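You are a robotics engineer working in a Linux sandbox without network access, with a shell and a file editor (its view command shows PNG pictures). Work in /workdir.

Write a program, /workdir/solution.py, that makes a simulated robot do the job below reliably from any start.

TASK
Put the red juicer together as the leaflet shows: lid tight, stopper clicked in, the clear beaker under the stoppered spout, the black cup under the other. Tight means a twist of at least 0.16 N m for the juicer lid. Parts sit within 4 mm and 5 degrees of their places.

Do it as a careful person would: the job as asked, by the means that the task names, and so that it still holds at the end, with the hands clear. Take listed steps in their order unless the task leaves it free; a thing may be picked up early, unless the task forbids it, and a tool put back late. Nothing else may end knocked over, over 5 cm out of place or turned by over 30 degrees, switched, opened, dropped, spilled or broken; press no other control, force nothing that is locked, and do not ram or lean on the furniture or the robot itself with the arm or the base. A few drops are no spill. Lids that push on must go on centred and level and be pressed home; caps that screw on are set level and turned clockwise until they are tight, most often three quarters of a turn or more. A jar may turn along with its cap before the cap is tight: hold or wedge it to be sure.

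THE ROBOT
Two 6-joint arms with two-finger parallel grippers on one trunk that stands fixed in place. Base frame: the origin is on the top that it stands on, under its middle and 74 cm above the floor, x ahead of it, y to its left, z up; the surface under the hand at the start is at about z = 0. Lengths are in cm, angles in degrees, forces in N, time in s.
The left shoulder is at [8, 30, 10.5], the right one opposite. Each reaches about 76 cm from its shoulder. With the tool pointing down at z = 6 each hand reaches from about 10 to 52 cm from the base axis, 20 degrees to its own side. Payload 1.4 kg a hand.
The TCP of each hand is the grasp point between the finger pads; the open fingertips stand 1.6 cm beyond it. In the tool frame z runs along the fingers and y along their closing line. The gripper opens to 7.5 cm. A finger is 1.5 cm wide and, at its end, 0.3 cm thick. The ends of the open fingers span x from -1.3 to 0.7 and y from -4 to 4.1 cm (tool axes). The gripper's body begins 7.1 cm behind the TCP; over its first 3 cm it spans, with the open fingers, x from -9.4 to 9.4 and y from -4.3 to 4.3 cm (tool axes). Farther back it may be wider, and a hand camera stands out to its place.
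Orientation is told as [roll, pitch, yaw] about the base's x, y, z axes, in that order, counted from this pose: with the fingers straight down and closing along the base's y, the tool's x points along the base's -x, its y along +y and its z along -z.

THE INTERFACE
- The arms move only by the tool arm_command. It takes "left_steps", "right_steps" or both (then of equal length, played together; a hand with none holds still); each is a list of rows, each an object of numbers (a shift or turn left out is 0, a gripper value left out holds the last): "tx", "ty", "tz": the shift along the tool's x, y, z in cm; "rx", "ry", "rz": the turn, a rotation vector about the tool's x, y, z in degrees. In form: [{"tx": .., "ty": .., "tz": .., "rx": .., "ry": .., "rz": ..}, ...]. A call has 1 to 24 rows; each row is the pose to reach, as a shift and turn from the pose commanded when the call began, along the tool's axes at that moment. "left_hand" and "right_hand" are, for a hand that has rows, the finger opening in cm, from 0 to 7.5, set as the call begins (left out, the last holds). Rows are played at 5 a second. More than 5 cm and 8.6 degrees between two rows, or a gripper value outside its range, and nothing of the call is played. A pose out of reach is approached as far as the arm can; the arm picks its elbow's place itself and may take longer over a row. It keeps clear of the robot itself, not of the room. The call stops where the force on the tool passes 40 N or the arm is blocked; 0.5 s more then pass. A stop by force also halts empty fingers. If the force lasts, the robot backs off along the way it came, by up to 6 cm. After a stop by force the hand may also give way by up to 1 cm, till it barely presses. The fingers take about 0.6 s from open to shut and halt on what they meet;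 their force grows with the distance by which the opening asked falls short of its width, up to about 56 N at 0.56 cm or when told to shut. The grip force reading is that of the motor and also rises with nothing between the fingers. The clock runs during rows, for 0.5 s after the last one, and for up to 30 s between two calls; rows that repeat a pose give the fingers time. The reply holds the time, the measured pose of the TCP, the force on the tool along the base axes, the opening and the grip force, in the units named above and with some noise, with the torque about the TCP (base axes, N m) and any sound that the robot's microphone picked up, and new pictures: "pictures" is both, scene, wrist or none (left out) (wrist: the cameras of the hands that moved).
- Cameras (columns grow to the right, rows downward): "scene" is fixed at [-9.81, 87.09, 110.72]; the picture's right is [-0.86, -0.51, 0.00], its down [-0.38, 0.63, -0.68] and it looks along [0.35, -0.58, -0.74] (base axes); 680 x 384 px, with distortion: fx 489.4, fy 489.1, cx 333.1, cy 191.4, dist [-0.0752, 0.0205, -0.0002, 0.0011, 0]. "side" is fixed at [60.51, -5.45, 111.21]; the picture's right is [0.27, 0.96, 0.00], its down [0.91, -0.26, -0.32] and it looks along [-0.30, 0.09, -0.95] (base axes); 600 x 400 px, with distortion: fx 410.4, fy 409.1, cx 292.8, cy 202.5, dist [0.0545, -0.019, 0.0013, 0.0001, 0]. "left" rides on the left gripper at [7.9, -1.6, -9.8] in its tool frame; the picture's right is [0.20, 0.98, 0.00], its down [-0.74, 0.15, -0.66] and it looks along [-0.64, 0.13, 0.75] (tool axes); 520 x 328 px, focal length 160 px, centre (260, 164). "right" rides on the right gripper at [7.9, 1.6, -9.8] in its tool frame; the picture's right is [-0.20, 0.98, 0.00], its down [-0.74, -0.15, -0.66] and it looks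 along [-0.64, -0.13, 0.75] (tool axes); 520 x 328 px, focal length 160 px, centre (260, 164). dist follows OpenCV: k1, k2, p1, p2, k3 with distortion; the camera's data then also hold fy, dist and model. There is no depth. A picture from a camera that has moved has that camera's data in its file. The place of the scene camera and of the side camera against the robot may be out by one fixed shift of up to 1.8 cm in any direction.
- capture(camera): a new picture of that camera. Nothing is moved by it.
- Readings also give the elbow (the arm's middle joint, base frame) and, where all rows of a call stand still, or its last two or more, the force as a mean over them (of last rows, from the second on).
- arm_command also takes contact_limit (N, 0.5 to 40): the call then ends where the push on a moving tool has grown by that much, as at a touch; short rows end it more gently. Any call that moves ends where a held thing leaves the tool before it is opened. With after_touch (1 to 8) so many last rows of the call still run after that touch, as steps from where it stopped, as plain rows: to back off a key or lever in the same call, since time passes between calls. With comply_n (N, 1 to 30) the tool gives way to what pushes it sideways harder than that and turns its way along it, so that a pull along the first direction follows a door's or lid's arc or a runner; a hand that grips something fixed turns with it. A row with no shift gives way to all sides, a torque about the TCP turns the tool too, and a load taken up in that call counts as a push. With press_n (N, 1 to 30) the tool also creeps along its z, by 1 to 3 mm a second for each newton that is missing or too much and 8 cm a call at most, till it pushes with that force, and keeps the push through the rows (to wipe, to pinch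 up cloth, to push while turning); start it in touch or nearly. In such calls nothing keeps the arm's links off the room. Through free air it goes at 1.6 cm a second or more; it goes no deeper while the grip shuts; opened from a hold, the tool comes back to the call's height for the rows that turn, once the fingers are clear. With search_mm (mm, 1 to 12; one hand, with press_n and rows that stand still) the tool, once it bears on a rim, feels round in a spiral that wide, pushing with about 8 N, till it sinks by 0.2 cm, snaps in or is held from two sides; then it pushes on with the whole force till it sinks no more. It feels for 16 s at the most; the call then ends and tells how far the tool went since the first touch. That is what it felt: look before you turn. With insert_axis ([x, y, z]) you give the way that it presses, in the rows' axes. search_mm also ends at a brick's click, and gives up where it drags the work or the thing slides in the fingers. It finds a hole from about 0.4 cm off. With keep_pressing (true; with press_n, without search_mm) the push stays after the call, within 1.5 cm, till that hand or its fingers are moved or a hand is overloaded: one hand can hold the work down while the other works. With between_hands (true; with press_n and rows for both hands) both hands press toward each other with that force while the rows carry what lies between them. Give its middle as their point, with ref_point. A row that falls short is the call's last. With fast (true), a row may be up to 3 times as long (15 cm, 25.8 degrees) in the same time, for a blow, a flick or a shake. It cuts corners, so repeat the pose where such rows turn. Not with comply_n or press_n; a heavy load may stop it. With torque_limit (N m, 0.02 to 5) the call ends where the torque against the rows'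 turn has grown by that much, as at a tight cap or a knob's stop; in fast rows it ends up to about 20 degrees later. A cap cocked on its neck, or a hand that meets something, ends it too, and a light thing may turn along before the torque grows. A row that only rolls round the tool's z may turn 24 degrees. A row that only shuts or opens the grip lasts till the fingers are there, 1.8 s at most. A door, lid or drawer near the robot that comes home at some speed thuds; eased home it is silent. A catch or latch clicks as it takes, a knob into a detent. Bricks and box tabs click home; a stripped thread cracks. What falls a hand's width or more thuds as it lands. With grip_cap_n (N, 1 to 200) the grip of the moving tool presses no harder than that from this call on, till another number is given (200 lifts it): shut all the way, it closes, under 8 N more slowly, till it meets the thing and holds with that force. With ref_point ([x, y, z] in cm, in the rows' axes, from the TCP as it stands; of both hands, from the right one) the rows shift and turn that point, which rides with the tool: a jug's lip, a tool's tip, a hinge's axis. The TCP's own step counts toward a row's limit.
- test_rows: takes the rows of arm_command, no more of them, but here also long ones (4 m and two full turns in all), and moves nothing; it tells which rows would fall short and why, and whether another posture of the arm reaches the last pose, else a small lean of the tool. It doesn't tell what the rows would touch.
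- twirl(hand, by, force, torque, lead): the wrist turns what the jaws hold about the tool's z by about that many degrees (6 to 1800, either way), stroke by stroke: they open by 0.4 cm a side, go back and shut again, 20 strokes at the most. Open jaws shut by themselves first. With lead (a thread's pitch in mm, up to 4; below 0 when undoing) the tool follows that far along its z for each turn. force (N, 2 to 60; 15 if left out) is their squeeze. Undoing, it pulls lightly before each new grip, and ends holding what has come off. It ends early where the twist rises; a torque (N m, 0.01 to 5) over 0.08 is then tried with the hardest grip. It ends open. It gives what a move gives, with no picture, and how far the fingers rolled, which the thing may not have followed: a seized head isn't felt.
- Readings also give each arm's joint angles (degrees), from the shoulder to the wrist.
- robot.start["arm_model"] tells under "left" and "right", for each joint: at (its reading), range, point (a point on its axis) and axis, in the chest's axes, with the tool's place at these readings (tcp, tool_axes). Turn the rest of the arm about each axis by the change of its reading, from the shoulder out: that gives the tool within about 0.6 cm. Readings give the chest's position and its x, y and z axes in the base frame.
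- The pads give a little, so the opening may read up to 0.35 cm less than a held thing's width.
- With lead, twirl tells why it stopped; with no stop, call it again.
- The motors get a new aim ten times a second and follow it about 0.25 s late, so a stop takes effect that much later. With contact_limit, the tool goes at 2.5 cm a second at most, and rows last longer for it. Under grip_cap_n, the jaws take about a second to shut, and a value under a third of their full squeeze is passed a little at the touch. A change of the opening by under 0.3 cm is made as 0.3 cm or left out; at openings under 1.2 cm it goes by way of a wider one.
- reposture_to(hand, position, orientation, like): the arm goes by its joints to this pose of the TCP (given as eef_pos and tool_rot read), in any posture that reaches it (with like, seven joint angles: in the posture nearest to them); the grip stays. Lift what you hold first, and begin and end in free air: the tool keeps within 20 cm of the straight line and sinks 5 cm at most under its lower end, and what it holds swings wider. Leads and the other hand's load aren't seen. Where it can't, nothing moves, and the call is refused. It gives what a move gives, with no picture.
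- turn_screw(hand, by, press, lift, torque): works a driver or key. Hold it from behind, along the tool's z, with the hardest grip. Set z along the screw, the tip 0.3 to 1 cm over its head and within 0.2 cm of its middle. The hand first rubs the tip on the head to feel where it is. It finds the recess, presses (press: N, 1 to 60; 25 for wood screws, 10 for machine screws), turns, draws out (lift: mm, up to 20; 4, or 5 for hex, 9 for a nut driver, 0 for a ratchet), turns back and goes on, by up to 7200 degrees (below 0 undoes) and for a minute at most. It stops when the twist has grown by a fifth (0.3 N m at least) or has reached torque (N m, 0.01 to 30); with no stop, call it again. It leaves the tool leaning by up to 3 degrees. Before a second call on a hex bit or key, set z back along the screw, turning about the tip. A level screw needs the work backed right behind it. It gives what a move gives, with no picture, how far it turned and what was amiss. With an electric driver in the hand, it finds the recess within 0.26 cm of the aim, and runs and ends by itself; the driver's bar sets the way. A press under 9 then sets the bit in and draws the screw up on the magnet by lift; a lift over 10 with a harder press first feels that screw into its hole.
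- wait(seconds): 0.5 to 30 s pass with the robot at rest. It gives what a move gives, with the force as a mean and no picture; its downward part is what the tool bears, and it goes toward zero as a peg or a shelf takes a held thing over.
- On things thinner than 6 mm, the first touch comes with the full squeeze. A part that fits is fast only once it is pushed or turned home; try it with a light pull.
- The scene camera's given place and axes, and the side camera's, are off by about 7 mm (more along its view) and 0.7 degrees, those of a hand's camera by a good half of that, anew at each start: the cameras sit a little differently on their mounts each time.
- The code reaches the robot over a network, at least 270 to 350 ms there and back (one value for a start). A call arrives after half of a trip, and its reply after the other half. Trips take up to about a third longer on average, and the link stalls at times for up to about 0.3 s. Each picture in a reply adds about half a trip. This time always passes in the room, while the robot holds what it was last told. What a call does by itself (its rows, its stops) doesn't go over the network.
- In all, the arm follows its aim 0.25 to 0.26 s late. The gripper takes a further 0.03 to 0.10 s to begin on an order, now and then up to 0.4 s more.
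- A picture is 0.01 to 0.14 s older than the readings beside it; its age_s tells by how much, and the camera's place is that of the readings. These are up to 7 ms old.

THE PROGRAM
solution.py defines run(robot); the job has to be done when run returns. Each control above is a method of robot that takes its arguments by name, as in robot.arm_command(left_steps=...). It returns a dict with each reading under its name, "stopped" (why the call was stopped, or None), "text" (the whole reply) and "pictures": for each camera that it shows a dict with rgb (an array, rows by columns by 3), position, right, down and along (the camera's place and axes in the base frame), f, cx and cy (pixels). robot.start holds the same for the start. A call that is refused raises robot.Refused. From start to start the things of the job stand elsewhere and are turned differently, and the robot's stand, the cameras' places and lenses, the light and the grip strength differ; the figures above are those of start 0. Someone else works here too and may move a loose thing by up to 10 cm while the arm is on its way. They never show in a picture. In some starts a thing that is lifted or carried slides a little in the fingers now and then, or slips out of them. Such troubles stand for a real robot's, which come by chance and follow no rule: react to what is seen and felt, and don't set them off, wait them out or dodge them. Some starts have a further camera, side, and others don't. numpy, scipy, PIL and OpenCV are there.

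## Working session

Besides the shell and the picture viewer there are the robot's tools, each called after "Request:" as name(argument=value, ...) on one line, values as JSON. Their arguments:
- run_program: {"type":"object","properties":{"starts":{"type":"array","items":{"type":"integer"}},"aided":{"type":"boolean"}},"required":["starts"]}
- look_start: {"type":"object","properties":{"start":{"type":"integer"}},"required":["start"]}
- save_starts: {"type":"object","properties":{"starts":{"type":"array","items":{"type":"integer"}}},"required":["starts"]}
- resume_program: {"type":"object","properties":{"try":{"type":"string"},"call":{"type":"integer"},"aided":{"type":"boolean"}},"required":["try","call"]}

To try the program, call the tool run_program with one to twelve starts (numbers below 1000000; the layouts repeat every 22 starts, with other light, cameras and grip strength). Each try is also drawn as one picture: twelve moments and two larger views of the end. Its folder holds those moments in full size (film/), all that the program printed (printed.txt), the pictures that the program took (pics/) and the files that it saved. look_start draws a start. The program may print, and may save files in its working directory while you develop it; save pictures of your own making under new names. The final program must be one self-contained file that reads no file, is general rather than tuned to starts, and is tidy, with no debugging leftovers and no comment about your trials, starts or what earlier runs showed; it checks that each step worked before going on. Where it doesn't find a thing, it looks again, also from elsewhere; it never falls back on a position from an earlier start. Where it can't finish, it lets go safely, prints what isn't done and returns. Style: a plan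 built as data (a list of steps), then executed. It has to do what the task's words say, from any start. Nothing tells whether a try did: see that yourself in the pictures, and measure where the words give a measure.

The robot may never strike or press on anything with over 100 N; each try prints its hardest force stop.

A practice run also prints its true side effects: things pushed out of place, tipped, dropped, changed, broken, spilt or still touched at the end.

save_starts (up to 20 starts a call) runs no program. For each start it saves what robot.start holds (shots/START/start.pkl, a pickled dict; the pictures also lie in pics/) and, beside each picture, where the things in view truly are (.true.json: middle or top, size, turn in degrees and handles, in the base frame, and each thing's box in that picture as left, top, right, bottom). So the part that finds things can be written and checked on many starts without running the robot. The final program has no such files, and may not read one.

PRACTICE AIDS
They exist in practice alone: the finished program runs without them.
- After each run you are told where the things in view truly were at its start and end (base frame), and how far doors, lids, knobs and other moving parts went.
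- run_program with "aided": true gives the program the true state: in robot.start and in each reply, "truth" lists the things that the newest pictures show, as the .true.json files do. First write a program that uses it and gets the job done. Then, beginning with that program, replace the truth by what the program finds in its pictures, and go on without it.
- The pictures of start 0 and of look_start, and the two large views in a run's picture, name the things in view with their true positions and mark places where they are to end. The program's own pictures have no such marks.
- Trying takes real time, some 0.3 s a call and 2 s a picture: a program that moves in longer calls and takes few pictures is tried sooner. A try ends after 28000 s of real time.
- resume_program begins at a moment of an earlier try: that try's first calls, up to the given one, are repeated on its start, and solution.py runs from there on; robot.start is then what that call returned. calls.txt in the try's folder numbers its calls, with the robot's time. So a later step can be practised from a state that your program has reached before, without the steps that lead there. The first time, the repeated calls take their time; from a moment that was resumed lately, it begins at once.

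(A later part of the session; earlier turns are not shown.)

```bash
cd /workdir; wc -l src/*.py; ls tools
```

```text
   172 src/belief.py
   263 src/cell.py
   159 src/finding.py
   218 src/geometry.py
   516 src/handling.py
   185 src/hands.py
   371 src/job.py
   132 src/kinematics.py
   170 src/parts.py
   214 src/planning.py
   235 src/vision.py
  2635 total
__pycache__
ba.py
bk.py
bm.py
build.py
bv.py
by.py
common.py
crop.py
dev.py
ds.py
dt.py
ed.py
err.py
err2.py
err3.py
ev.py
feas.py
fit0.py
fr.py
g2.py
g3.py
g4.py
harness.py
kin.py
kinsim.py
ko.py
ks.sh
last.sh
lie.py
map.py
models0.py
mont.py
np_.py
nw.py
ov.sh
p.json
pic.py
pm.py
py
rz.py
sheet.py
sm.sh
stub.py
survey.py
t1.py
t2.py
t3.py
t4.py
tab.py
topple.py
wires.py
xlib.py
xp.py
zoom.py
```

```bash
cd /workdir; cat src/cell.py
```

```text
from itertools import islice
from hands import *
# --- cut ---

# ----------------------------------------------------------------------------------------
# The work cell: both hands, the cameras, and what is known of the parts and of the clutter.
# ----------------------------------------------------------------------------------------

CONFIRMED = 0.5                     # share of a part's expected edges that proves it to be there
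CERTAIN = 0.6                       # share that does so where it was not expected
MISSING = 0.35                      # share under which it may have gone
# Tool poses from which the hand's camera looks at the origin.
VANTAGES = np.array([pose(axes=euler("ZY", heading, -tilt) @ TOOL_DOWN @ euler("z", roll)) @ pose((1, 0, -back))
                     for heading in range(0, 360, 20) for tilt in (20, 35, 50, 65)
                     for roll in (-90, 0, 90) for back in (13, 22)])


class Cell:
    def __init__(self, robot):
        self.robot, self.belief = robot, Belief()
        self.hands = [Hand(robot, side, self.belief) for side in SIDES]
        self.cameras = {name: Frame(self.belief, None, camera_pose(data), spreads(1.2, 0.7))
                        for name, data in robot.start["pictures"].items() if name not in SIDES}
        self.things, self.clutter = {}, cKDTree(np.empty((0, 3)))
        self.screwed = 0.0              # degrees by which the lid has been turned on its thread

    def other(self, hand):
        return self.hands[hand is self.hands[0]]

    def pose_of(self, name):
        """A part's pose; None stands for the table."""
        return self.things[name].pose if name else np.eye(4)

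    def scene(self, *without):
        """The poses of the parts, less the named ones and those that ride on them."""
        gone = [self.things[name] for name in without if name in self.things]
        return {name: thing.pose for name, thing in self.things.items() if not thing.rides_on(gone)}

    def less(self, names):
        """The cell as it would be without some loose parts."""
        rest = copy.copy(self)
        rest.things = {name: thing for name, thing in self.things.items() if name not in names}
        return rest

    def loose(self):
        """The parts that stand on the table."""
        return [name for name, thing in self.things.items() if thing.parent is None]

    def bottom_of(self, name):
        """The part on the table that a part rides on, or that it is."""
        return next((other for other in self.loose() if name not in self.scene(other)), name)

    def put(self, name, on, frame, deviations):
        """Take a part to have this pose in the room, and to rest on another one or on the table."""
        parent = self.things.get(on)
        local = inverse(parent.pose) @ frame if parent else PARTS[name].at_rest(frame)
        if name not in self.things:
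            self.things[name] = Frame(self.belief, parent, local, np.zeros(6))
        self.things[name].reset(parent, local, np.zeros(6))
        self.things[name].loosen(deviations)

    # -- seeing ---------------------------------------------------------------------------

    def hide_robot(self, picture, holder=None):
        """Mask the mast and the arms, but for the arm that holds the camera."""
        picture.hide_spheres(np.vstack([MAST_SPHERES] + [
            hand.tool.chain.column if hand is holder else hand.spheres() for hand in self.hands]))
        return picture

    def hand_picture(self, hand, lasting=False):
        """A picture from a hand's camera; a lasting one can still be used once the hand has moved."""
        picture = self.hide_robot(hand.capture(), hand)
        if lasting:
            if hand.opening > WIDE_OPEN - 0.2:
                hand.check_mount(picture)
            picture.camera = hand.camera.frozen()
        return picture

    def fixed_pictures(self, reply=None):
        """A picture from each fixed camera: a new one, or the one in a reply."""
        return [self.hide_robot(Picture((reply or self.robot.capture(camera=name))["pictures"][name], camera))
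                for name, camera in self.cameras.items()]

    def track(self, picture, name):
        """Refine a part's pose from a picture.  Returns how well it shows there; None if out of sight."""
        picture.refresh()
        thing, scene = self.things[name], self.scene()
        outline = Outline.of_part(picture, scene, name)
        if outline.weights.sum() < 6:
            return None
        jacobian = relative_jacobian(thing, picture.camera)
        prior, twist = self.belief.doubt(jacobian) + MODEL_ERROR, np.zeros(6)
        if outline.wander(picture, thing.pose, prior) > 1.5:
            twist = outline.search(picture, thing.pose, prior)
            outline = Outline.of_part(picture, {**scene, name: twisted(thing.pose, twist)}, name)
            if outline.weights.sum() < 6:
                return 0.0
        twist, posterior, agreement = outline.fit(picture, thing.pose, prior, twist)
        if agreement > CONFIRMED and twist @ np.linalg.solve(prior, twist) < 40:
            self.belief.update(jacobian, prior, twist, posterior)
            return agreement
        return min(agreement, CONFIRMED)

    def confirms(self, picture, name):
        return (self.track(picture, name) or 0) > CONFIRMED

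    def study(self, picture, within=45):
        """Track the parts near a camera, those that look largest first; returns how well each shows."""
        distances = {name: np.linalg.norm(apply(frame, PARTS[name].middle) - picture.eye[:3, 3])
                     for name, frame in self.scene().items()}
        names = sorted(distances, key=lambda name: distances[name] / PARTS[name].span)
        agreements = {name: self.track(picture, name) for name in names if distances[name] < within}
        return {name: agreement for name, agreement in agreements.items() if agreement is not None}

    def look(self, hand, name=None):
        """Look with a hand's camera; returns the parts that it confirms.  A named one is searched for."""
        picture = self.hand_picture(hand)
        seen = {part for part, agreement in self.study(picture).items() if agreement > CONFIRMED}

        def nearby():
            self.things[name].loosen(spreads(0.6, 5))
            return self.track(picture, name) or 0

        if name and name not in seen and self.belief.tried(nearby, CERTAIN) > CERTAIN:
            seen.add(name)
        return seen

    def find(self, name, pictures, bar=MISSING, toppled=False):
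        """Search the table for a part whose outline shows better than a bar.  Returns whether it was found."""
        known = self.pose_of(name) if name in self.things else None
        rests = [picture.without(self.scene(name)) for picture in pictures]
        pictures = sorted(pictures, key=Picture.slack)

        def showing(frame):
            self.put(name, None, frame, spreads(pictures[0].slack() + 0.8, 6))
            agreements = [self.track(picture, name) for picture in pictures]
            agreements = [agreement for agreement in agreements if agreement is not None]
            return np.mean(agreements) if agreements and np.percentile(agreements, 75) > CONFIRMED else 0

        frames = likeliest(islice(candidates(rests, name, known), 3), 3)
        if toppled:
            frames += likeliest(islice(candidates(rests, name, known, UPSIDE_DOWN), 2), 2)
            frames += likeliest((option for heading in range(0, 360, 15)
                                 for option in islice(candidates(rests, name, known, heading), 1)), 8)
            frames.sort(key=lambda frame: -self.belief.tried(partial(showing, frame)))
        for frame in frames:
            if self.belief.tried(partial(showing, frame), bar) > bar:
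                return True
            if known is None:
                self.things.pop(name)
        return False

    def map_clutter(self, pictures):
        """Carve out what else stands on the table.  Where the arms stand and park, there is known to be room."""
        points = clutter_points(pictures, self.scene())
        arms = np.vstack([hand.spheres(mirrored(PARKED, hand.side)) for hand in self.hands])
        feet = np.array([hand.tool.chain.foot for hand in self.hands])
        self.clutter = cKDTree(points[((cdist(points, arms[:, :3]) - arms[:, 3]).min(1) > 4.5)
                                      & (cdist(points[:, :2], feet[:, :2]).min(1) > 12)])

    def review(self):
        """Check the table with the fixed cameras, and follow up the parts that have been moved."""
        pictures = self.fixed_pictures()
        reports = [self.study(picture, np.inf) for picture in pictures]
        for name in self.loose():
            if max((report[name] for report in reports if name in report), default=1) < MISSING:
                self.find(name, pictures)

    def views(self, point, count=3, name=None, square_to=np.zeros(3)):
        """Yield new pictures of a point, or of the part that is there, each time from another side.

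        The line of sight is kept square to a direction, where one is given.
        """
        earlier = []
        for _ in range(count):
            options = [(*self.vantage(hand, point, name, earlier, square_to), hand)
                       for hand in self.hands if not hand.load]
            cost, target, hand = min(options, key=lambda option: option[0])
            if np.isinf(cost):
                return
            if not self.other(hand).load:
                self.park(self.other(hand))
            self.travel(hand, target, WIDE_OPEN)
            earlier.append(unit(hand.camera.pose[:3, 3] - point))
            yield [self.hand_picture(hand, lasting=True), *self.fixed_pictures()]

    def vantage(self, hand, point, name, earlier, square_to):
        """The cost and the pose of a hand's best view of a point, away from the earlier lines of sight."""
        space, tools = self.space(hand, parked=not self.other(hand).load), shifted(VANTAGES, point)
        tools = tools[tools[:, 2, 3] > 16]
        eyes = apply(tools, hand.mount[None, :3, 3])[:, 0]
        line, sights = np.insert(np.linspace(point, eyes, 10, axis=1), 3, 1.5, axis=-1), unit(eyes - point)
        blocked = np.clip(1 - self.space(hand, self.scene(name)).gaps_to_things(line) / 2, 0, 1).mean(1)
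        repeated = (sights @ np.reshape(earlier, (-1, 3)).T).max(1, initial=0.5)
        cost = (space.strain(tools[:, None], WIDE_OPEN, 2) + np.linalg.norm(eyes - point, axis=1) / 4
                + 8 * np.abs(sights[:, 2] - 0.65) + 60 * np.abs(sights @ square_to) + 40 * blocked + 20 * repeated)
        return cost.min(), tools[cost.argmin()]

    def sight_post(self):
        """Take the base's yaw anew from a view in line with its post, where it shows best."""
        base = self.things["base"]
        for fresh in self.views(apply(base.pose, PARTS["base"].middle), 1, "base", base.pose[:3, 0]):
            base.loosen(spreads(0, 3))
            self.track(fresh[0], "base")

    def measure(self, name):
        """Find the exact place of a part beside the base: where three views together show its edges best."""
        thing, base, pictures = self.things[name], self.things["base"], []
        base.loosen(spreads(0.1, 1))
        for fresh in self.views(apply(thing.pose, PARTS[name].middle), 3, name):
            for picture in fresh:
                self.less([name]).study(picture, np.inf)
            pictures.append(fresh[0])
        self.sight_post()
        for step in (0.1, 0.025):
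            shifts, support = step * np.mgrid[-15:16, -15:16, :1].reshape(3, -1).T, 0
            for picture in pictures:
                picture.refresh()
                outline = Outline.of_part(picture, self.scene(), name, 2)
                support += outline.support(picture, thing.pose, shifts) if len(outline.points) else 0
            thing.reset(base, inverse(base.pose) @ thing.pose @ pose(shifts[np.argmax(support)]), spreads(0.01, 0.1))
        thing.ride_on(None)
        if max((self.track(picture, name) or 0 for picture in pictures), default=0) < MISSING:
            self.locate(name)
            raise Failure(f"the {name} does not show where it was set down")

    def locate(self, name):
        """Find a part that is not where it was thought to be."""
        place, pictures = self.pose_of(name)[:3, 3] * (1, 1, 0), []
        for fresh in self.views(place + PARTS[name].middle, 3, name):
            for picture in fresh:
                self.study(picture)
            pictures = [picture for picture in pictures if picture.camera not in self.cameras.values()] + fresh
            if self.find(name, pictures, 0.7) or self.find(name, pictures, toppled=not PARTS[name].period):
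                return
        raise Failure(f"the {name} is not to be found on the table")

    # -- moving ---------------------------------------------------------------------------

    def space(self, hand, scene=None, parked=False):
        """The room for one hand, with the other one where it is or parked."""
        other = self.other(hand)
        spheres = other.spheres(mirrored(PARKED, other.side) if parked else None)
        return Space(hand.tool.true_chain(), self.scene() if scene is None else scene, self.clutter, spheres,
                     hand.mishaps)

    def travel(self, hand, target, opening=None):
        """Take the hand through free air to a pose."""
        for _ in range(3):
            space = self.space(hand, self.scene(hand.load))
            load = hand.load and (hand.load, self.things[hand.load].local)
            postures = space.path(hand.joints, space.chain.solve(target), max(hand.opening, opening or 0), load)
            if postures is None:
                break
            hand.swing(postures, opening=opening)
            if hand.is_at(target, spreads(2.5, 10)):
                return
        raise Failure(f"the {hand.side} hand has no free way")

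    def park(self, hand):
        target = hand.tool.true_chain().forward(mirrored(PARKED, hand.side))[0]
        if np.linalg.norm(target[:3, 3] - hand.pose[:3, 3]) > 4:
            self.travel(hand, target)
```

```bash
cd /workdir; cat src/handling.py
```

```text
from contextlib import suppress
from functools import partial, reduce
from itertools import chain as in_turn, cycle
from cell import *
# --- cut ---

# ----------------------------------------------------------------------------------------
# Taking parts and setting them into their seats.
# ----------------------------------------------------------------------------------------

HOVER = 3.0 * UP
HOME = 0.45                         # a part that bears no higher than this has reached its seat
UNKEYED = 1.4                       # how far above its seat the auger rests until it has found its key
RIM_SHIFT = np.array([-0.73, 0.17, -0.26])      # how a pinch on its rim shifts a vessel (tool axes, y outward)
SNUG, ASTRAY = spreads(0.12, (1, 1, 2.5)), spreads((0.6, 0.6, 1.0), (5, 5, 10))
# Ways from a grip into free air, as points so far back along the fingers and so far up, and their costs.
WAYS_OUT = {((0, 3), (0, 3.1)): 3, ((0, 3), (5, 6)): 0, ((0, 3), (0, 8)): 1, ((0, 3), (5, 3)): 1.5,
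            ((4, 0), (8, 0)): 2, ((3, 0), (4, 0)): 4}


@dataclass
class Seat:
    """Where a part belongs: on which part (None: the table), its pose there, and the way out of it."""
    on: str
    local: np.ndarray
    way: tuple
    drop: float = 0.0       # how far it may fall, where the fingers cannot follow it down
    sweep: int = 0          # through how many degrees it may have to be turned to find its key
    play: float = 4.5       # by how many degrees it may be seen to be turned

    @property
    def support(self):
        """The part that bears it; None where it stands on the table."""
        return self.on if self.local[2, 3] else None

    def pose(self, scene):
        return scene[self.on] @ self.local if self.on else self.local

    def way_out(self, scene):
        return scene[self.on][:3, :3] @ self.way if self.on else self.way

    def grip_on(self, name):
        """The grip by which a part is brought here."""
        return PARTS[name].waist if is_toppled(self.local) else PARTS[name].grip


SEATS = {
    "drum": Seat("base", standing(z=12.5), (0, 0, 6.5)),
    "wiper": Seat("drum", standing(z=0.6), (0, 0, 8.0), drop=2.0, play=30),
    "strainer": Seat("drum", standing(z=0.6), (0, 0, 8.0), drop=1.0),
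    "auger": Seat("drum", standing(z=0.6), (0, 0, 8.0), sweep=70),
    "lid": Seat("drum", standing(z=6.5), (0, 0, 2.9)),
    "hopper": Seat("lid", standing(z=5.5), (0, 0, 3.3)),
    "pusher": Seat("lid", standing(z=2.5), (0, 0, 9.0)),
    "stopper": Seat("drum", standing(SOCKET[0], z=2.45), (0, 0, 2.4)),
    "beaker": Seat("base", standing(-10.8), (-3, 0, 0.8)),
    "cup": Seat("base", standing(10.8), (3, 0, 0.8)),
}


def skin_at(name, frames):
    """Small spheres over a part's surface."""
    return carried(frames, np.insert(PARTS[name].skin, 3, 0.2, axis=1))


def seat_offset(cell, name):
    """A part's pose in the frame of its seat."""
    return inverse(SEATS[name].pose(cell.scene())) @ cell.pose_of(name)


def is_over_seat(cell, name):
    offset = seat_offset(cell, name)
    return np.hypot(*offset[:2, 3]) < 2.5 and not is_toppled(offset)


def is_seated(cell, name):
    offset, period = seat_offset(cell, name), PARTS[name].period
    return (np.hypot(*offset[:2, 3]) < 0.3 and abs(offset[2, 3]) < HOME and tilt_of(offset) < 4
            and (not period or abs(wrapped(yaw_of(offset), period)) < SEATS[name].play))


# -- choosing grips -----------------------------------------------------------------------

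def picking_strains(cell, name, frame):
    """For each hand, the strain of each grip that lifts a part from a pose."""
    scene, opening = cell.scene(name), PARTS[name].grip.opening
    return {hand: cell.space(hand, scene, parked=True).strains(name, frame, HOVER, opening, 0.3 - is_toppled(frame) / 6)
            for hand in cell.hands}


def placing_strains(cell, name, scene):
    """For each hand, the strain of each grip that leads a part into its seat."""
    seat, strains = SEATS[name], {}
    lowest, way = shifted(seat.pose(scene), seat.drop * UP), seat.way_out(scene) - seat.drop * UP
    for hand in cell.hands:
        plain = cell.space(hand, scene, parked=True).strains(name, lowest, way, PARTS[name].grip.width + 1, 0.2)
        strains[hand] = np.max([turned(plain, turn) for turn in range(0, seat.sweep + 1, 10)], axis=0)
    return strains


def free_spots(cell, name, avoid=np.empty((0, 3)), count=6):
    """Yield well spread places on the table for a part, each with the yaws at which it has room there."""
    scene, part = cell.scene(name), PARTS[name]
    spots = np.array([(x, y, 0.0) for x in range(20, 50, 2) for y in range(-56, 67, 2)])
    others = [apply(frame, PARTS[other].skin) for other, frame in scene.items()]
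    columns = [hand.tool.chain.column[:, :3] for hand in cell.hands]
    taken = cKDTree(np.vstack([*others, *columns, cell.clutter.data, avoid])[:, :2])
    room = taken.query(spots[:, :2])[0] - np.percentile(np.hypot(*part.skin[:, :2].T), 70)
    detour = sum(np.linalg.norm(spots - cell.pose_of(end)[:3, 3], axis=1) for end in (name, "base"))
    merit, yaws = np.where(room > 2, np.minimum(room, 7) - detour / 15, -np.inf), HEADINGS[:part.period // 10 or 1]
    for _ in range(count):
        if np.isfinite(merit.max()):
            spot = spots[merit.argmax()]
            yield spot, yaws[taken.query(apply(standing(*spot, yaws), part.skin)[..., :2])[0].min(1) > 1.5]
            merit[np.linalg.norm(spots - spot, axis=1) < 9] = -np.inf


def table_stops(cell, name, avoid=np.empty((0, 3))):
    """Yield seats on the table for a part, each with the strains of its grips there."""
    for spot, yaws in free_spots(cell, name, avoid):
        there = picking_strains(cell, name, pose(spot))
        for yaw in yaws:
            yield Seat(None, standing(*spot, yaw), HOVER), {hand: turned(there[hand], yaw) for hand in there}


def lying_stops(cell, name, avoid=np.empty((0, 3))):
    """Yield costs, hands, grips and seats that lay a toppled part down anew, so that it can be stood up from there."""
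    part, frame, rest = PARTS[name], cell.pose_of(name), cell.scene(name)
    if not (part.waist and is_toppled(frame)):
        return
    point = pose(part.waist.point)
    across = np.concatenate([part.waist.poses(HEADINGS[:1], tilt) @ point @ standing(yaw=(0, 180)) @ inverse(point)
                             for tilt in range(40, 151, 10)])
    around = standing(yaw=HEADINGS)[:, None] @ across

    def strains(hand, at, tools):
        series = shifted((at @ tools).reshape(-1, 1, 4, 4), np.outer((0, 1), HOVER))
        space = cell.space(hand, {**rest, name: at}, parked=True)
        return space.strain(series, part.waist.opening, 0.1).reshape(tools.shape[:-2])

    pickings = {hand: strains(hand, frame, around) for hand in cell.hands}
    for (spot, _), heading in product(free_spots(cell, name, avoid, 4), range(0, 360, 30)):
        there = pose(spot) @ part.resting(heading)
        totals = {hand: picking + strains(hand, there, across) for hand, picking in pickings.items()}
        hand = min(totals, key=lambda hand: totals[hand].min())
        cost = totals[hand].min() + cramp(cell.space(hand, rest).gaps_to_things(skin_at(name, there)))
        if cost < 40:
            onward = best_grip(name, picking_strains(cell, name, there))[0]
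            yield cost + onward, hand, around.reshape(-1, 4, 4)[totals[hand].argmin()], Seat(None, there, HOVER)


def cheapest(options, complaint, failing_that=()):
    """Of tuples that begin with a cost, the rest of the cheapest."""
    for group in (options, failing_that):
        cost, *choice = min(group, key=lambda option: option[0], default=(np.inf,))
        if np.isfinite(cost):
            return choice
    raise Failure(complaint)


def choose_transfer(cell, name):
    """A hand, a grip and a seat: the part's own or, where no one grip will do, a stop on the table."""
    pickings = picking_strains(cell, name, cell.pose_of(name))
    placings = placing_strains(cell, name, cell.scene(name))
    options = [(*best_grip(name, pickings, placings), SEATS[name])]
    if options[0][0] > best_grip(name, pickings)[0] + best_grip(name, placings)[0] + 5:
        stops = [(stop, strains, best_grip(name, strains, placings)[0] + 2)
                 for stop, strains in table_stops(cell, name)]
        detours = {hand: reduce(np.minimum, (strains[hand] + onward for _, strains, onward in stops), np.inf + picking)
                   for hand, picking in pickings.items()}
        for stop, strains, onward in stops:
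            cost, hand, grip = best_grip(name, pickings, strains)
            options.append((cost + min(onward, best_grip(name, strains, detours)[0] + 4), hand, grip, stop))
    return cheapest(options, f"no grip takes the {name} to its place", lying_stops(cell, name))


# -- coming and going ---------------------------------------------------------------------

def way_out(cell, hand, tool, opening):
    """Two poses that lead from a grip into free air, as moves in the tool's own axes."""
    ways = np.array([[shifted(tool @ pose(-back * UP), rise * UP)
                      for back, rise in (*np.linspace((0, 0), near, 4)[1:], *np.linspace(near, far, 7)[1:])]
                     for near, far in WAYS_OUT])
    space = cell.space(hand)
    strains = space.strain(ways[:, :3], opening, -0.1) + 2 * space.strain(ways[:, 3:], opening, 0.3)
    return inverse(tool) @ ways[np.argmin(strains + list(WAYS_OUT.values())), 2::6]


def back_off(cell, hand, opening):
    """Open the fingers, and draw them out into free air."""
    hand.set_fingers(opening)
    hand.glide(*hand.pose @ way_out(cell, hand, hand.pose, opening), pace=2 * GENTLE)


def reach(cell, hand, name, grip, opening):
    """Bring the open hand to a pose on a part, making sure by sight that the part is still there."""
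    cell.park(cell.other(hand))
    thing, bottom = cell.things[name], cell.bottom_of(name)
    witnesses = set(cell.things) - set(cell.scene(bottom))
    near, far = grip @ way_out(cell, hand, thing.pose @ grip, opening)
    cell.travel(hand, thing.pose @ far, opening)
    cell.things[bottom].loosen(spreads(0.2, 1))
    seen = witnesses & cell.look(hand, bottom)
    if seen:
        hand.glide(thing.pose @ near, pace=2 * GENTLE)
        if not witnesses & cell.look(hand):
            hand.glide(thing.pose @ far, pace=2 * GENTLE)
            seen = witnesses & cell.look(hand, bottom)
    if not seen:
        expected = thing.pose
        cell.locate(bottom)
        if (np.abs(twist_between(expected, thing.pose)) > spreads(1, 10)).any():
            raise Failure(f"the {bottom} has been moved")
        cell.park(cell.other(hand))
        cell.travel(hand, thing.pose @ far, opening)
    hand.glide(thing.pose @ near, thing.pose @ grip, pace=1.5 * GENTLE)
    if not hand.settle(thing.pose @ grip):
        raise Failure(f"the {hand.side} hand does not get to the {name}")


def squeeze(hand, grip, name):
    hand.set_fingers(0, grip.force)
    if abs(hand.opening - grip.width) > 0.8:
        raise Failure(f"the fingers did not close on the {name}")


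def lift(cell, hand):
    """Raise the held part out of its seat, or off the table as far as there is room above it."""
    name, scene = hand.load, cell.scene(hand.load)
    if is_over_seat(cell, name):
        rise = max(SEATS[name].way[2] - seat_offset(cell, name)[2, 3], 0) * UP
    else:
        room = cell.space(hand, scene).gaps_to_things(skin_at(name, shifted(cell.pose_of(name), HOVER))).min()
        rise = HOVER if room > 0 else HOVER / 3
    target = shifted(hand.pose, rise)
    for _ in range(3):
        if hand.pose[2, 3] < target[2, 3] - 0.25 - 0.4 * (rise[2] == HOVER[2]):
            hand.glide(target, pace=1.5 * GENTLE)


def grasp(cell, hand, name, pinch):
    squeeze(hand, pinch, name)
    cell.things[name].ride_on(hand.tool)
    cell.things[name].loosen(spreads(0.15, 2.5))
    hand.load = name


def pick(cell, hand, name, grip, pinch):
    """Take a part, lift it, and see how it sits in the fingers."""
    reach(cell, hand, name, grip, pinch.opening)
    try:
        grasp(cell, hand, name, pinch)
    except Failure:
        if SEATS[name].sweep and is_over_seat(cell, name):      # the fingers would have met it, had it been up
            cell.put(name, SEATS[name].on, SEATS[name].pose(cell.scene()), SNUG)
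        raise
    lift(cell, hand)
    cell.look(hand, name)


def nudge(cell, name, aim):
    """Lift a standing vessel by a hair, and set it down, blind, at a small offset from its seat."""
    shift, pickings = aim - seat_offset(cell, name)[:3, 3], picking_strains(cell, name, cell.pose_of(name))
    hand, grip = cheapest([best_grip(name, pickings)], f"no grip takes the {name}")
    reach(cell, hand, name, grip, PARTS[name].grip.opening)
    start, seat, frame = hand.pose, SEATS[name].pose(cell.scene()), cell.pose_of(name)
    end, exact = shifted(start, seat[:3, :3] @ shift), shifted(frame @ grip, apply(seat, aim) - frame[:3, 3])
    end = end @ pose((0, (inverse(end) @ exact)[1, 3], 0))      # the fingers centre the wall between them
    end = shifted(end, start[:3, :3] @ (RIM_SHIFT * (1, np.sign(grip[:3, 3] @ grip[:3, 1]), 1)) * (-1, -1, 0))
    grasp(cell, hand, name, PARTS[name].grip)
    hand.glide(shifted(start, 0.6 * UP), shifted(end, 0.6 * UP))
    hand.settle(shifted(end, 0.6 * UP))
    hand.glide(end)
    hand.settle(end)
    cell.put(name, None, standing(*apply(seat, aim)), 2.5 * SNUG)
    hand.load = None
    back_off(cell, hand, PARTS[name].grip.opening)


def inspect(cell, hand, name, guesses):
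    """Find out where a part has come to rest; each guess is a support, a pose and its doubt."""
    cell.put(name, *guesses[0])
    further = cell.views(apply(guesses[0][1], PARTS[name].middle), 3, name)
    for pictures in in_turn([[cell.hand_picture(hand)]], further):
        for picture in pictures:
            cell.study(picture)
        for guess in guesses:
            cell.put(name, *guess)
            if any([cell.confirms(picture, name) for picture in pictures]):
                return
    cell.put(name, None, guesses[0][1], ASTRAY)
    cell.locate(name)


class Placing:
    """The way of a held part into a seat."""

    def __init__(self, cell, hand, seat):
        self.cell, self.hand, self.seat, self.name = cell, hand, seat, hand.load
        self.thing, self.space = cell.things[self.name], cell.space(hand, cell.scene(self.name), parked=True)
        self.grip, offset = seat.grip_on(self.name), inverse(self.goal(0)) @ self.thing.pose
        self.near = np.hypot(*offset[:2, 3]) < 2.5
        self.way, yaws = seat.way[2] * UP if self.near else seat.way_out(cell.scene()), fitting_turns(self.name)
        seated = self.goal(yaws) @ inverse(self.thing.local)
        tools = shifted(seated[:, None], np.linspace(seat.drop * UP, self.way, 3))
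        strains = self.space.strain(tools, hand.opening + 1, -0.2)
        strains = (np.max([turned(strains, turn) for turn in range(0, seat.sweep + 1, 10)], axis=0)
                   + self.near * np.abs(wrapped(yaws - yaw_of(offset))) / 5)
        self.strain, self.yaw = strains.min(), yaws[strains.argmin()]
        self.key_yaws = cycle(self.yaw + np.r_[5:seat.sweep + 1:5, seat.sweep - 2:0:-5])

    def goal(self, yaw):
        return self.cell.pose_of(self.seat.on) @ self.seat.local @ standing(yaw=yaw)

    def tool(self, shift):
        """The tool's pose with the part shifted from its seat."""
        return shifted(self.goal(self.yaw) @ inverse(self.thing.local), shift)

    def height(self):
        return self.thing.pose[2, 3] - self.goal(0)[2, 3]

    def carry_out(self):
        if np.isinf(self.strain):
            raise Failure(f"the {self.name} cannot be set down as it is held")
        self.arrive()
        if self.seat.support:
            self.insert()
        else:
            self.set_down()
        self.release()

    def arrive(self):
        """Hover over the seat, and follow it if it has been moved."""
        cell, hand = self.cell, self.hand
        if not hand.is_at(self.tool(self.way), spreads(2.5, 12)):
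            cell.park(cell.other(hand))
            cell.travel(hand, self.tool(self.way))
            self.thing.loosen(spreads(0.15, 1.5))
            cell.things["base"].loosen(spreads(0.1, 0.5))
            seen = cell.look(hand, self.name)
            if self.seat.on and not seen - {self.name, *cell.scene("base")}:
                cell.review()
            if not hand.is_at(self.tool(self.way), spreads(3, 15)):
                raise Failure(f"the {self.name} is no longer over its seat")
        hand.glide(self.tool(self.way), self.tool(self.way[2] * UP))
        hand.settle(self.tool(self.way[2] * UP), self.thing.local[:3, 3])

    def floor(self):
        """How far down the part is to be guided."""
        if not self.seat.drop:
            return -1.2
        heights = np.arange(0, self.way[2], 0.2)
        joints = self.space.chain.solve(self.tool(heights[:, None] * UP))
        return heights[self.space.clearances(joints, self.hand.opening + 0.6).min(1) < 0.1].max(initial=-0.2) + 0.2

    def lower(self, floor):
        """Let the part down till it bears on something or gets to the floor."""
        while self.height() > floor + 0.2:
            before = self.height()
            step = min(np.clip(before, 0.6, 1.0), before - floor)
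            self.hand.lean(self.tool((before - step) * UP), rows=3)
            if before - self.height() < 0.25 * step:
                break

    def set_down(self):
        """Feel for the table.  That push shoves the part aside, so it is centred again where its place counts."""
        self.lower(-2.0)
        if self.seat.on:
            self.aim_again(0.3)

    def insert(self):
        """Lower the part till it is home; where it catches on the way, feel round or aim again."""
        floor = self.floor()
        self.lower(floor)
        for attempt in range(7):
            if self.seat.sweep and self.height() < 2:
                with suppress(Failure):
                    self.find_key()
                if self.sinks():
                    return
                self.lower(floor)
                continue
            if self.height() < max(floor, 0) + HOME:
                break
            if attempt % 2:
                self.aim_again(0.6)
            else:
                self.hand.relax()
                self.hand.feel_round(5 + attempt / 2)
            self.lower(floor)
        if self.height() > max(floor, 0) + HOME:
            raise Failure(f"the {self.name} does not go down")
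        if self.height() < -0.9:
            self.hand.load = None
            raise Failure(f"the {self.name} was not felt to bear on anything")

    def aim_again(self, rise):
        """Lift the part just clear of what it bears on, and centre it by sight."""
        above = (self.height() + rise) * UP
        self.hand.relax()
        self.hand.glide(self.tool(above))
        self.thing.loosen(spreads(0.15, 1.5))
        before = self.height()
        self.cell.look(self.hand, self.name)
        self.hand.settle(self.tool(above + (self.height() - before) * UP), self.thing.local[:3, 3])

    def find_key(self):
        """Turn a keyed part under a light push till it sinks."""
        resting = self.height()
        for yaw in islice(self.key_yaws, 14):
            self.yaw = yaw
            if self.height() < max(resting - 0.3, 0.85):
                break
            self.hand.lean(self.tool((resting - 0.7) * UP), rows=3)
        self.yaw = yaw_of(inverse(self.goal(0)) @ self.thing.pose)

    def sinks(self):
        """Let a keyed part slide down between the fingers; where they find it still up, they take it again."""
        hand, goal = self.hand, self.goal(self.yaw)
        hand.relax()
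        hand.set_fingers(self.grip.width + 0.9)
        foot = apply(hand.pose, self.grip.point) - self.grip.height * UP
        self.thing.reset(hand.tool, inverse(hand.pose) @ standing(*foot, yaw_of(goal)), SNUG)
        hand.glide(self.tool(UNKEYED * UP))
        hand.settle(self.tool(UNKEYED * UP))
        hand.set_fingers(0, self.grip.force)
        return hand.opening < self.grip.width / 2

    def release(self):
        """Let the part go, and see where it has come to rest."""
        cell, hand, name, support = self.cell, self.hand, self.name, self.seat.support
        hand.relax()
        held, goal = self.thing.pose, self.goal(self.yaw)
        cell.put(name, support, *((goal, SNUG) if support else (held, 2.5 * SNUG)))
        hand.load = None
        back_off(cell, hand, self.grip.width + 1 if support else self.grip.opening)
        if self.seat.drop:
            inspect(cell, hand, name, [(support, goal, SNUG), (support, held, ASTRAY)])
        else:
            cell.look(hand)


def transfer(cell, name, hand, grip, seat):
    pick(cell, hand, name, grip, seat.grip_on(name))
    Placing(cell, hand, seat).carry_out()


def put_aside(cell, name, avoid):
    """Stand a loose part somewhere else on the table, away from some points."""
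    pickings = picking_strains(cell, name, cell.pose_of(name))
    options = [(*best_grip(name, pickings, strains), stop) for stop, strains in table_stops(cell, name, avoid)]
    choice = cheapest(options, f"there is no room to put the {name} aside", lying_stops(cell, name, avoid))
    transfer(cell, name, *choice)


def in_the_way(cell, points, margin=1.2):
    """The loose parts, other than the base, that come near some points."""
    def gap(name):
        return PARTS[name].tree.query(apply(inverse(cell.pose_of(name)), points), distance_upper_bound=margin)[0].min()

    return [name for name in cell.loose() if name != "base" and gap(name) < margin]


def with_room(cell, choose, places):
    """What choose() returns, once the loose parts near some places that make it fail are put aside."""
    def works_without(names):
        with suppress(Failure):
            return choose(cell.less(names))

    if choice := works_without([]):
        return choice
    distances = {name: cdist(places[:, :2], cell.pose_of(name)[None, :2, 3]).min() for name in cell.loose()}
    near = sorted((name for name in distances if 1 < distances[name] < 28 and name != "base"), key=distances.get)
    if near and works_without(near):
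        blockers = near
        for name in reversed(near):
            if works_without(fewer := [other for other in blockers if other != name]):
                blockers = fewer
        for name in blockers:
            put_aside(cell, name, np.vstack([keep_free(cell), *(place + disc(14) for place in places)]))
    return choose(cell)


def disc(radius):
    return np.vstack([circle(ring_radius, 0, 2) for ring_radius in np.arange(radius, 0, -3.0)])


def keep_free(cell):
    """Points that cover the ground around the base."""
    return apply(cell.pose_of("base"), disc(19))


def let_go(cell):
    """After a failure: set down what is held, free the hands, and look for what has been lost."""
    for hand in cell.hands:
        hand.mishaps.append(hand.pose)
        lost = [name for name, thing in cell.things.items() if thing.parent is hand.tool and name != hand.load]
        spheres = hand.tool.true_chain().hand_spheres(hand.pose, hand.opening)
        if hand.load:
            hand.relax()
            lift(cell, hand)
            placings = [Placing(cell, hand, Seat(None, standing(*spot, yaw), HOVER))
                        for spot, yaws in free_spots(cell, hand.load) for yaw in yaws]
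            options = [(placing.strain, placing) for placing in placings]
            cheapest(options, f"there is no room to set the {hand.load} down")[0].carry_out()
        elif lost or cell.space(hand).gaps_to_things(spheres).min() < 1:
            last_seen = [cell.pose_of(name) for name in lost]
            for name, frame in zip(lost, last_seen):
                cell.put(name, None, frame, ASTRAY)
            back_off(cell, hand, min(hand.opening + 1.5, WIDE_OPEN))
            for name, frame in zip(lost, last_seen):
                support, seat = SEATS[name].support, SEATS[name].pose(cell.scene())
                if support and np.hypot(*(frame - seat)[:2, 3]) < 4:
                    inspect(cell, hand, name, [(support, seat, SNUG), (support, shifted(seat, UP), ASTRAY)])
                else:
                    cell.locate(name)
```

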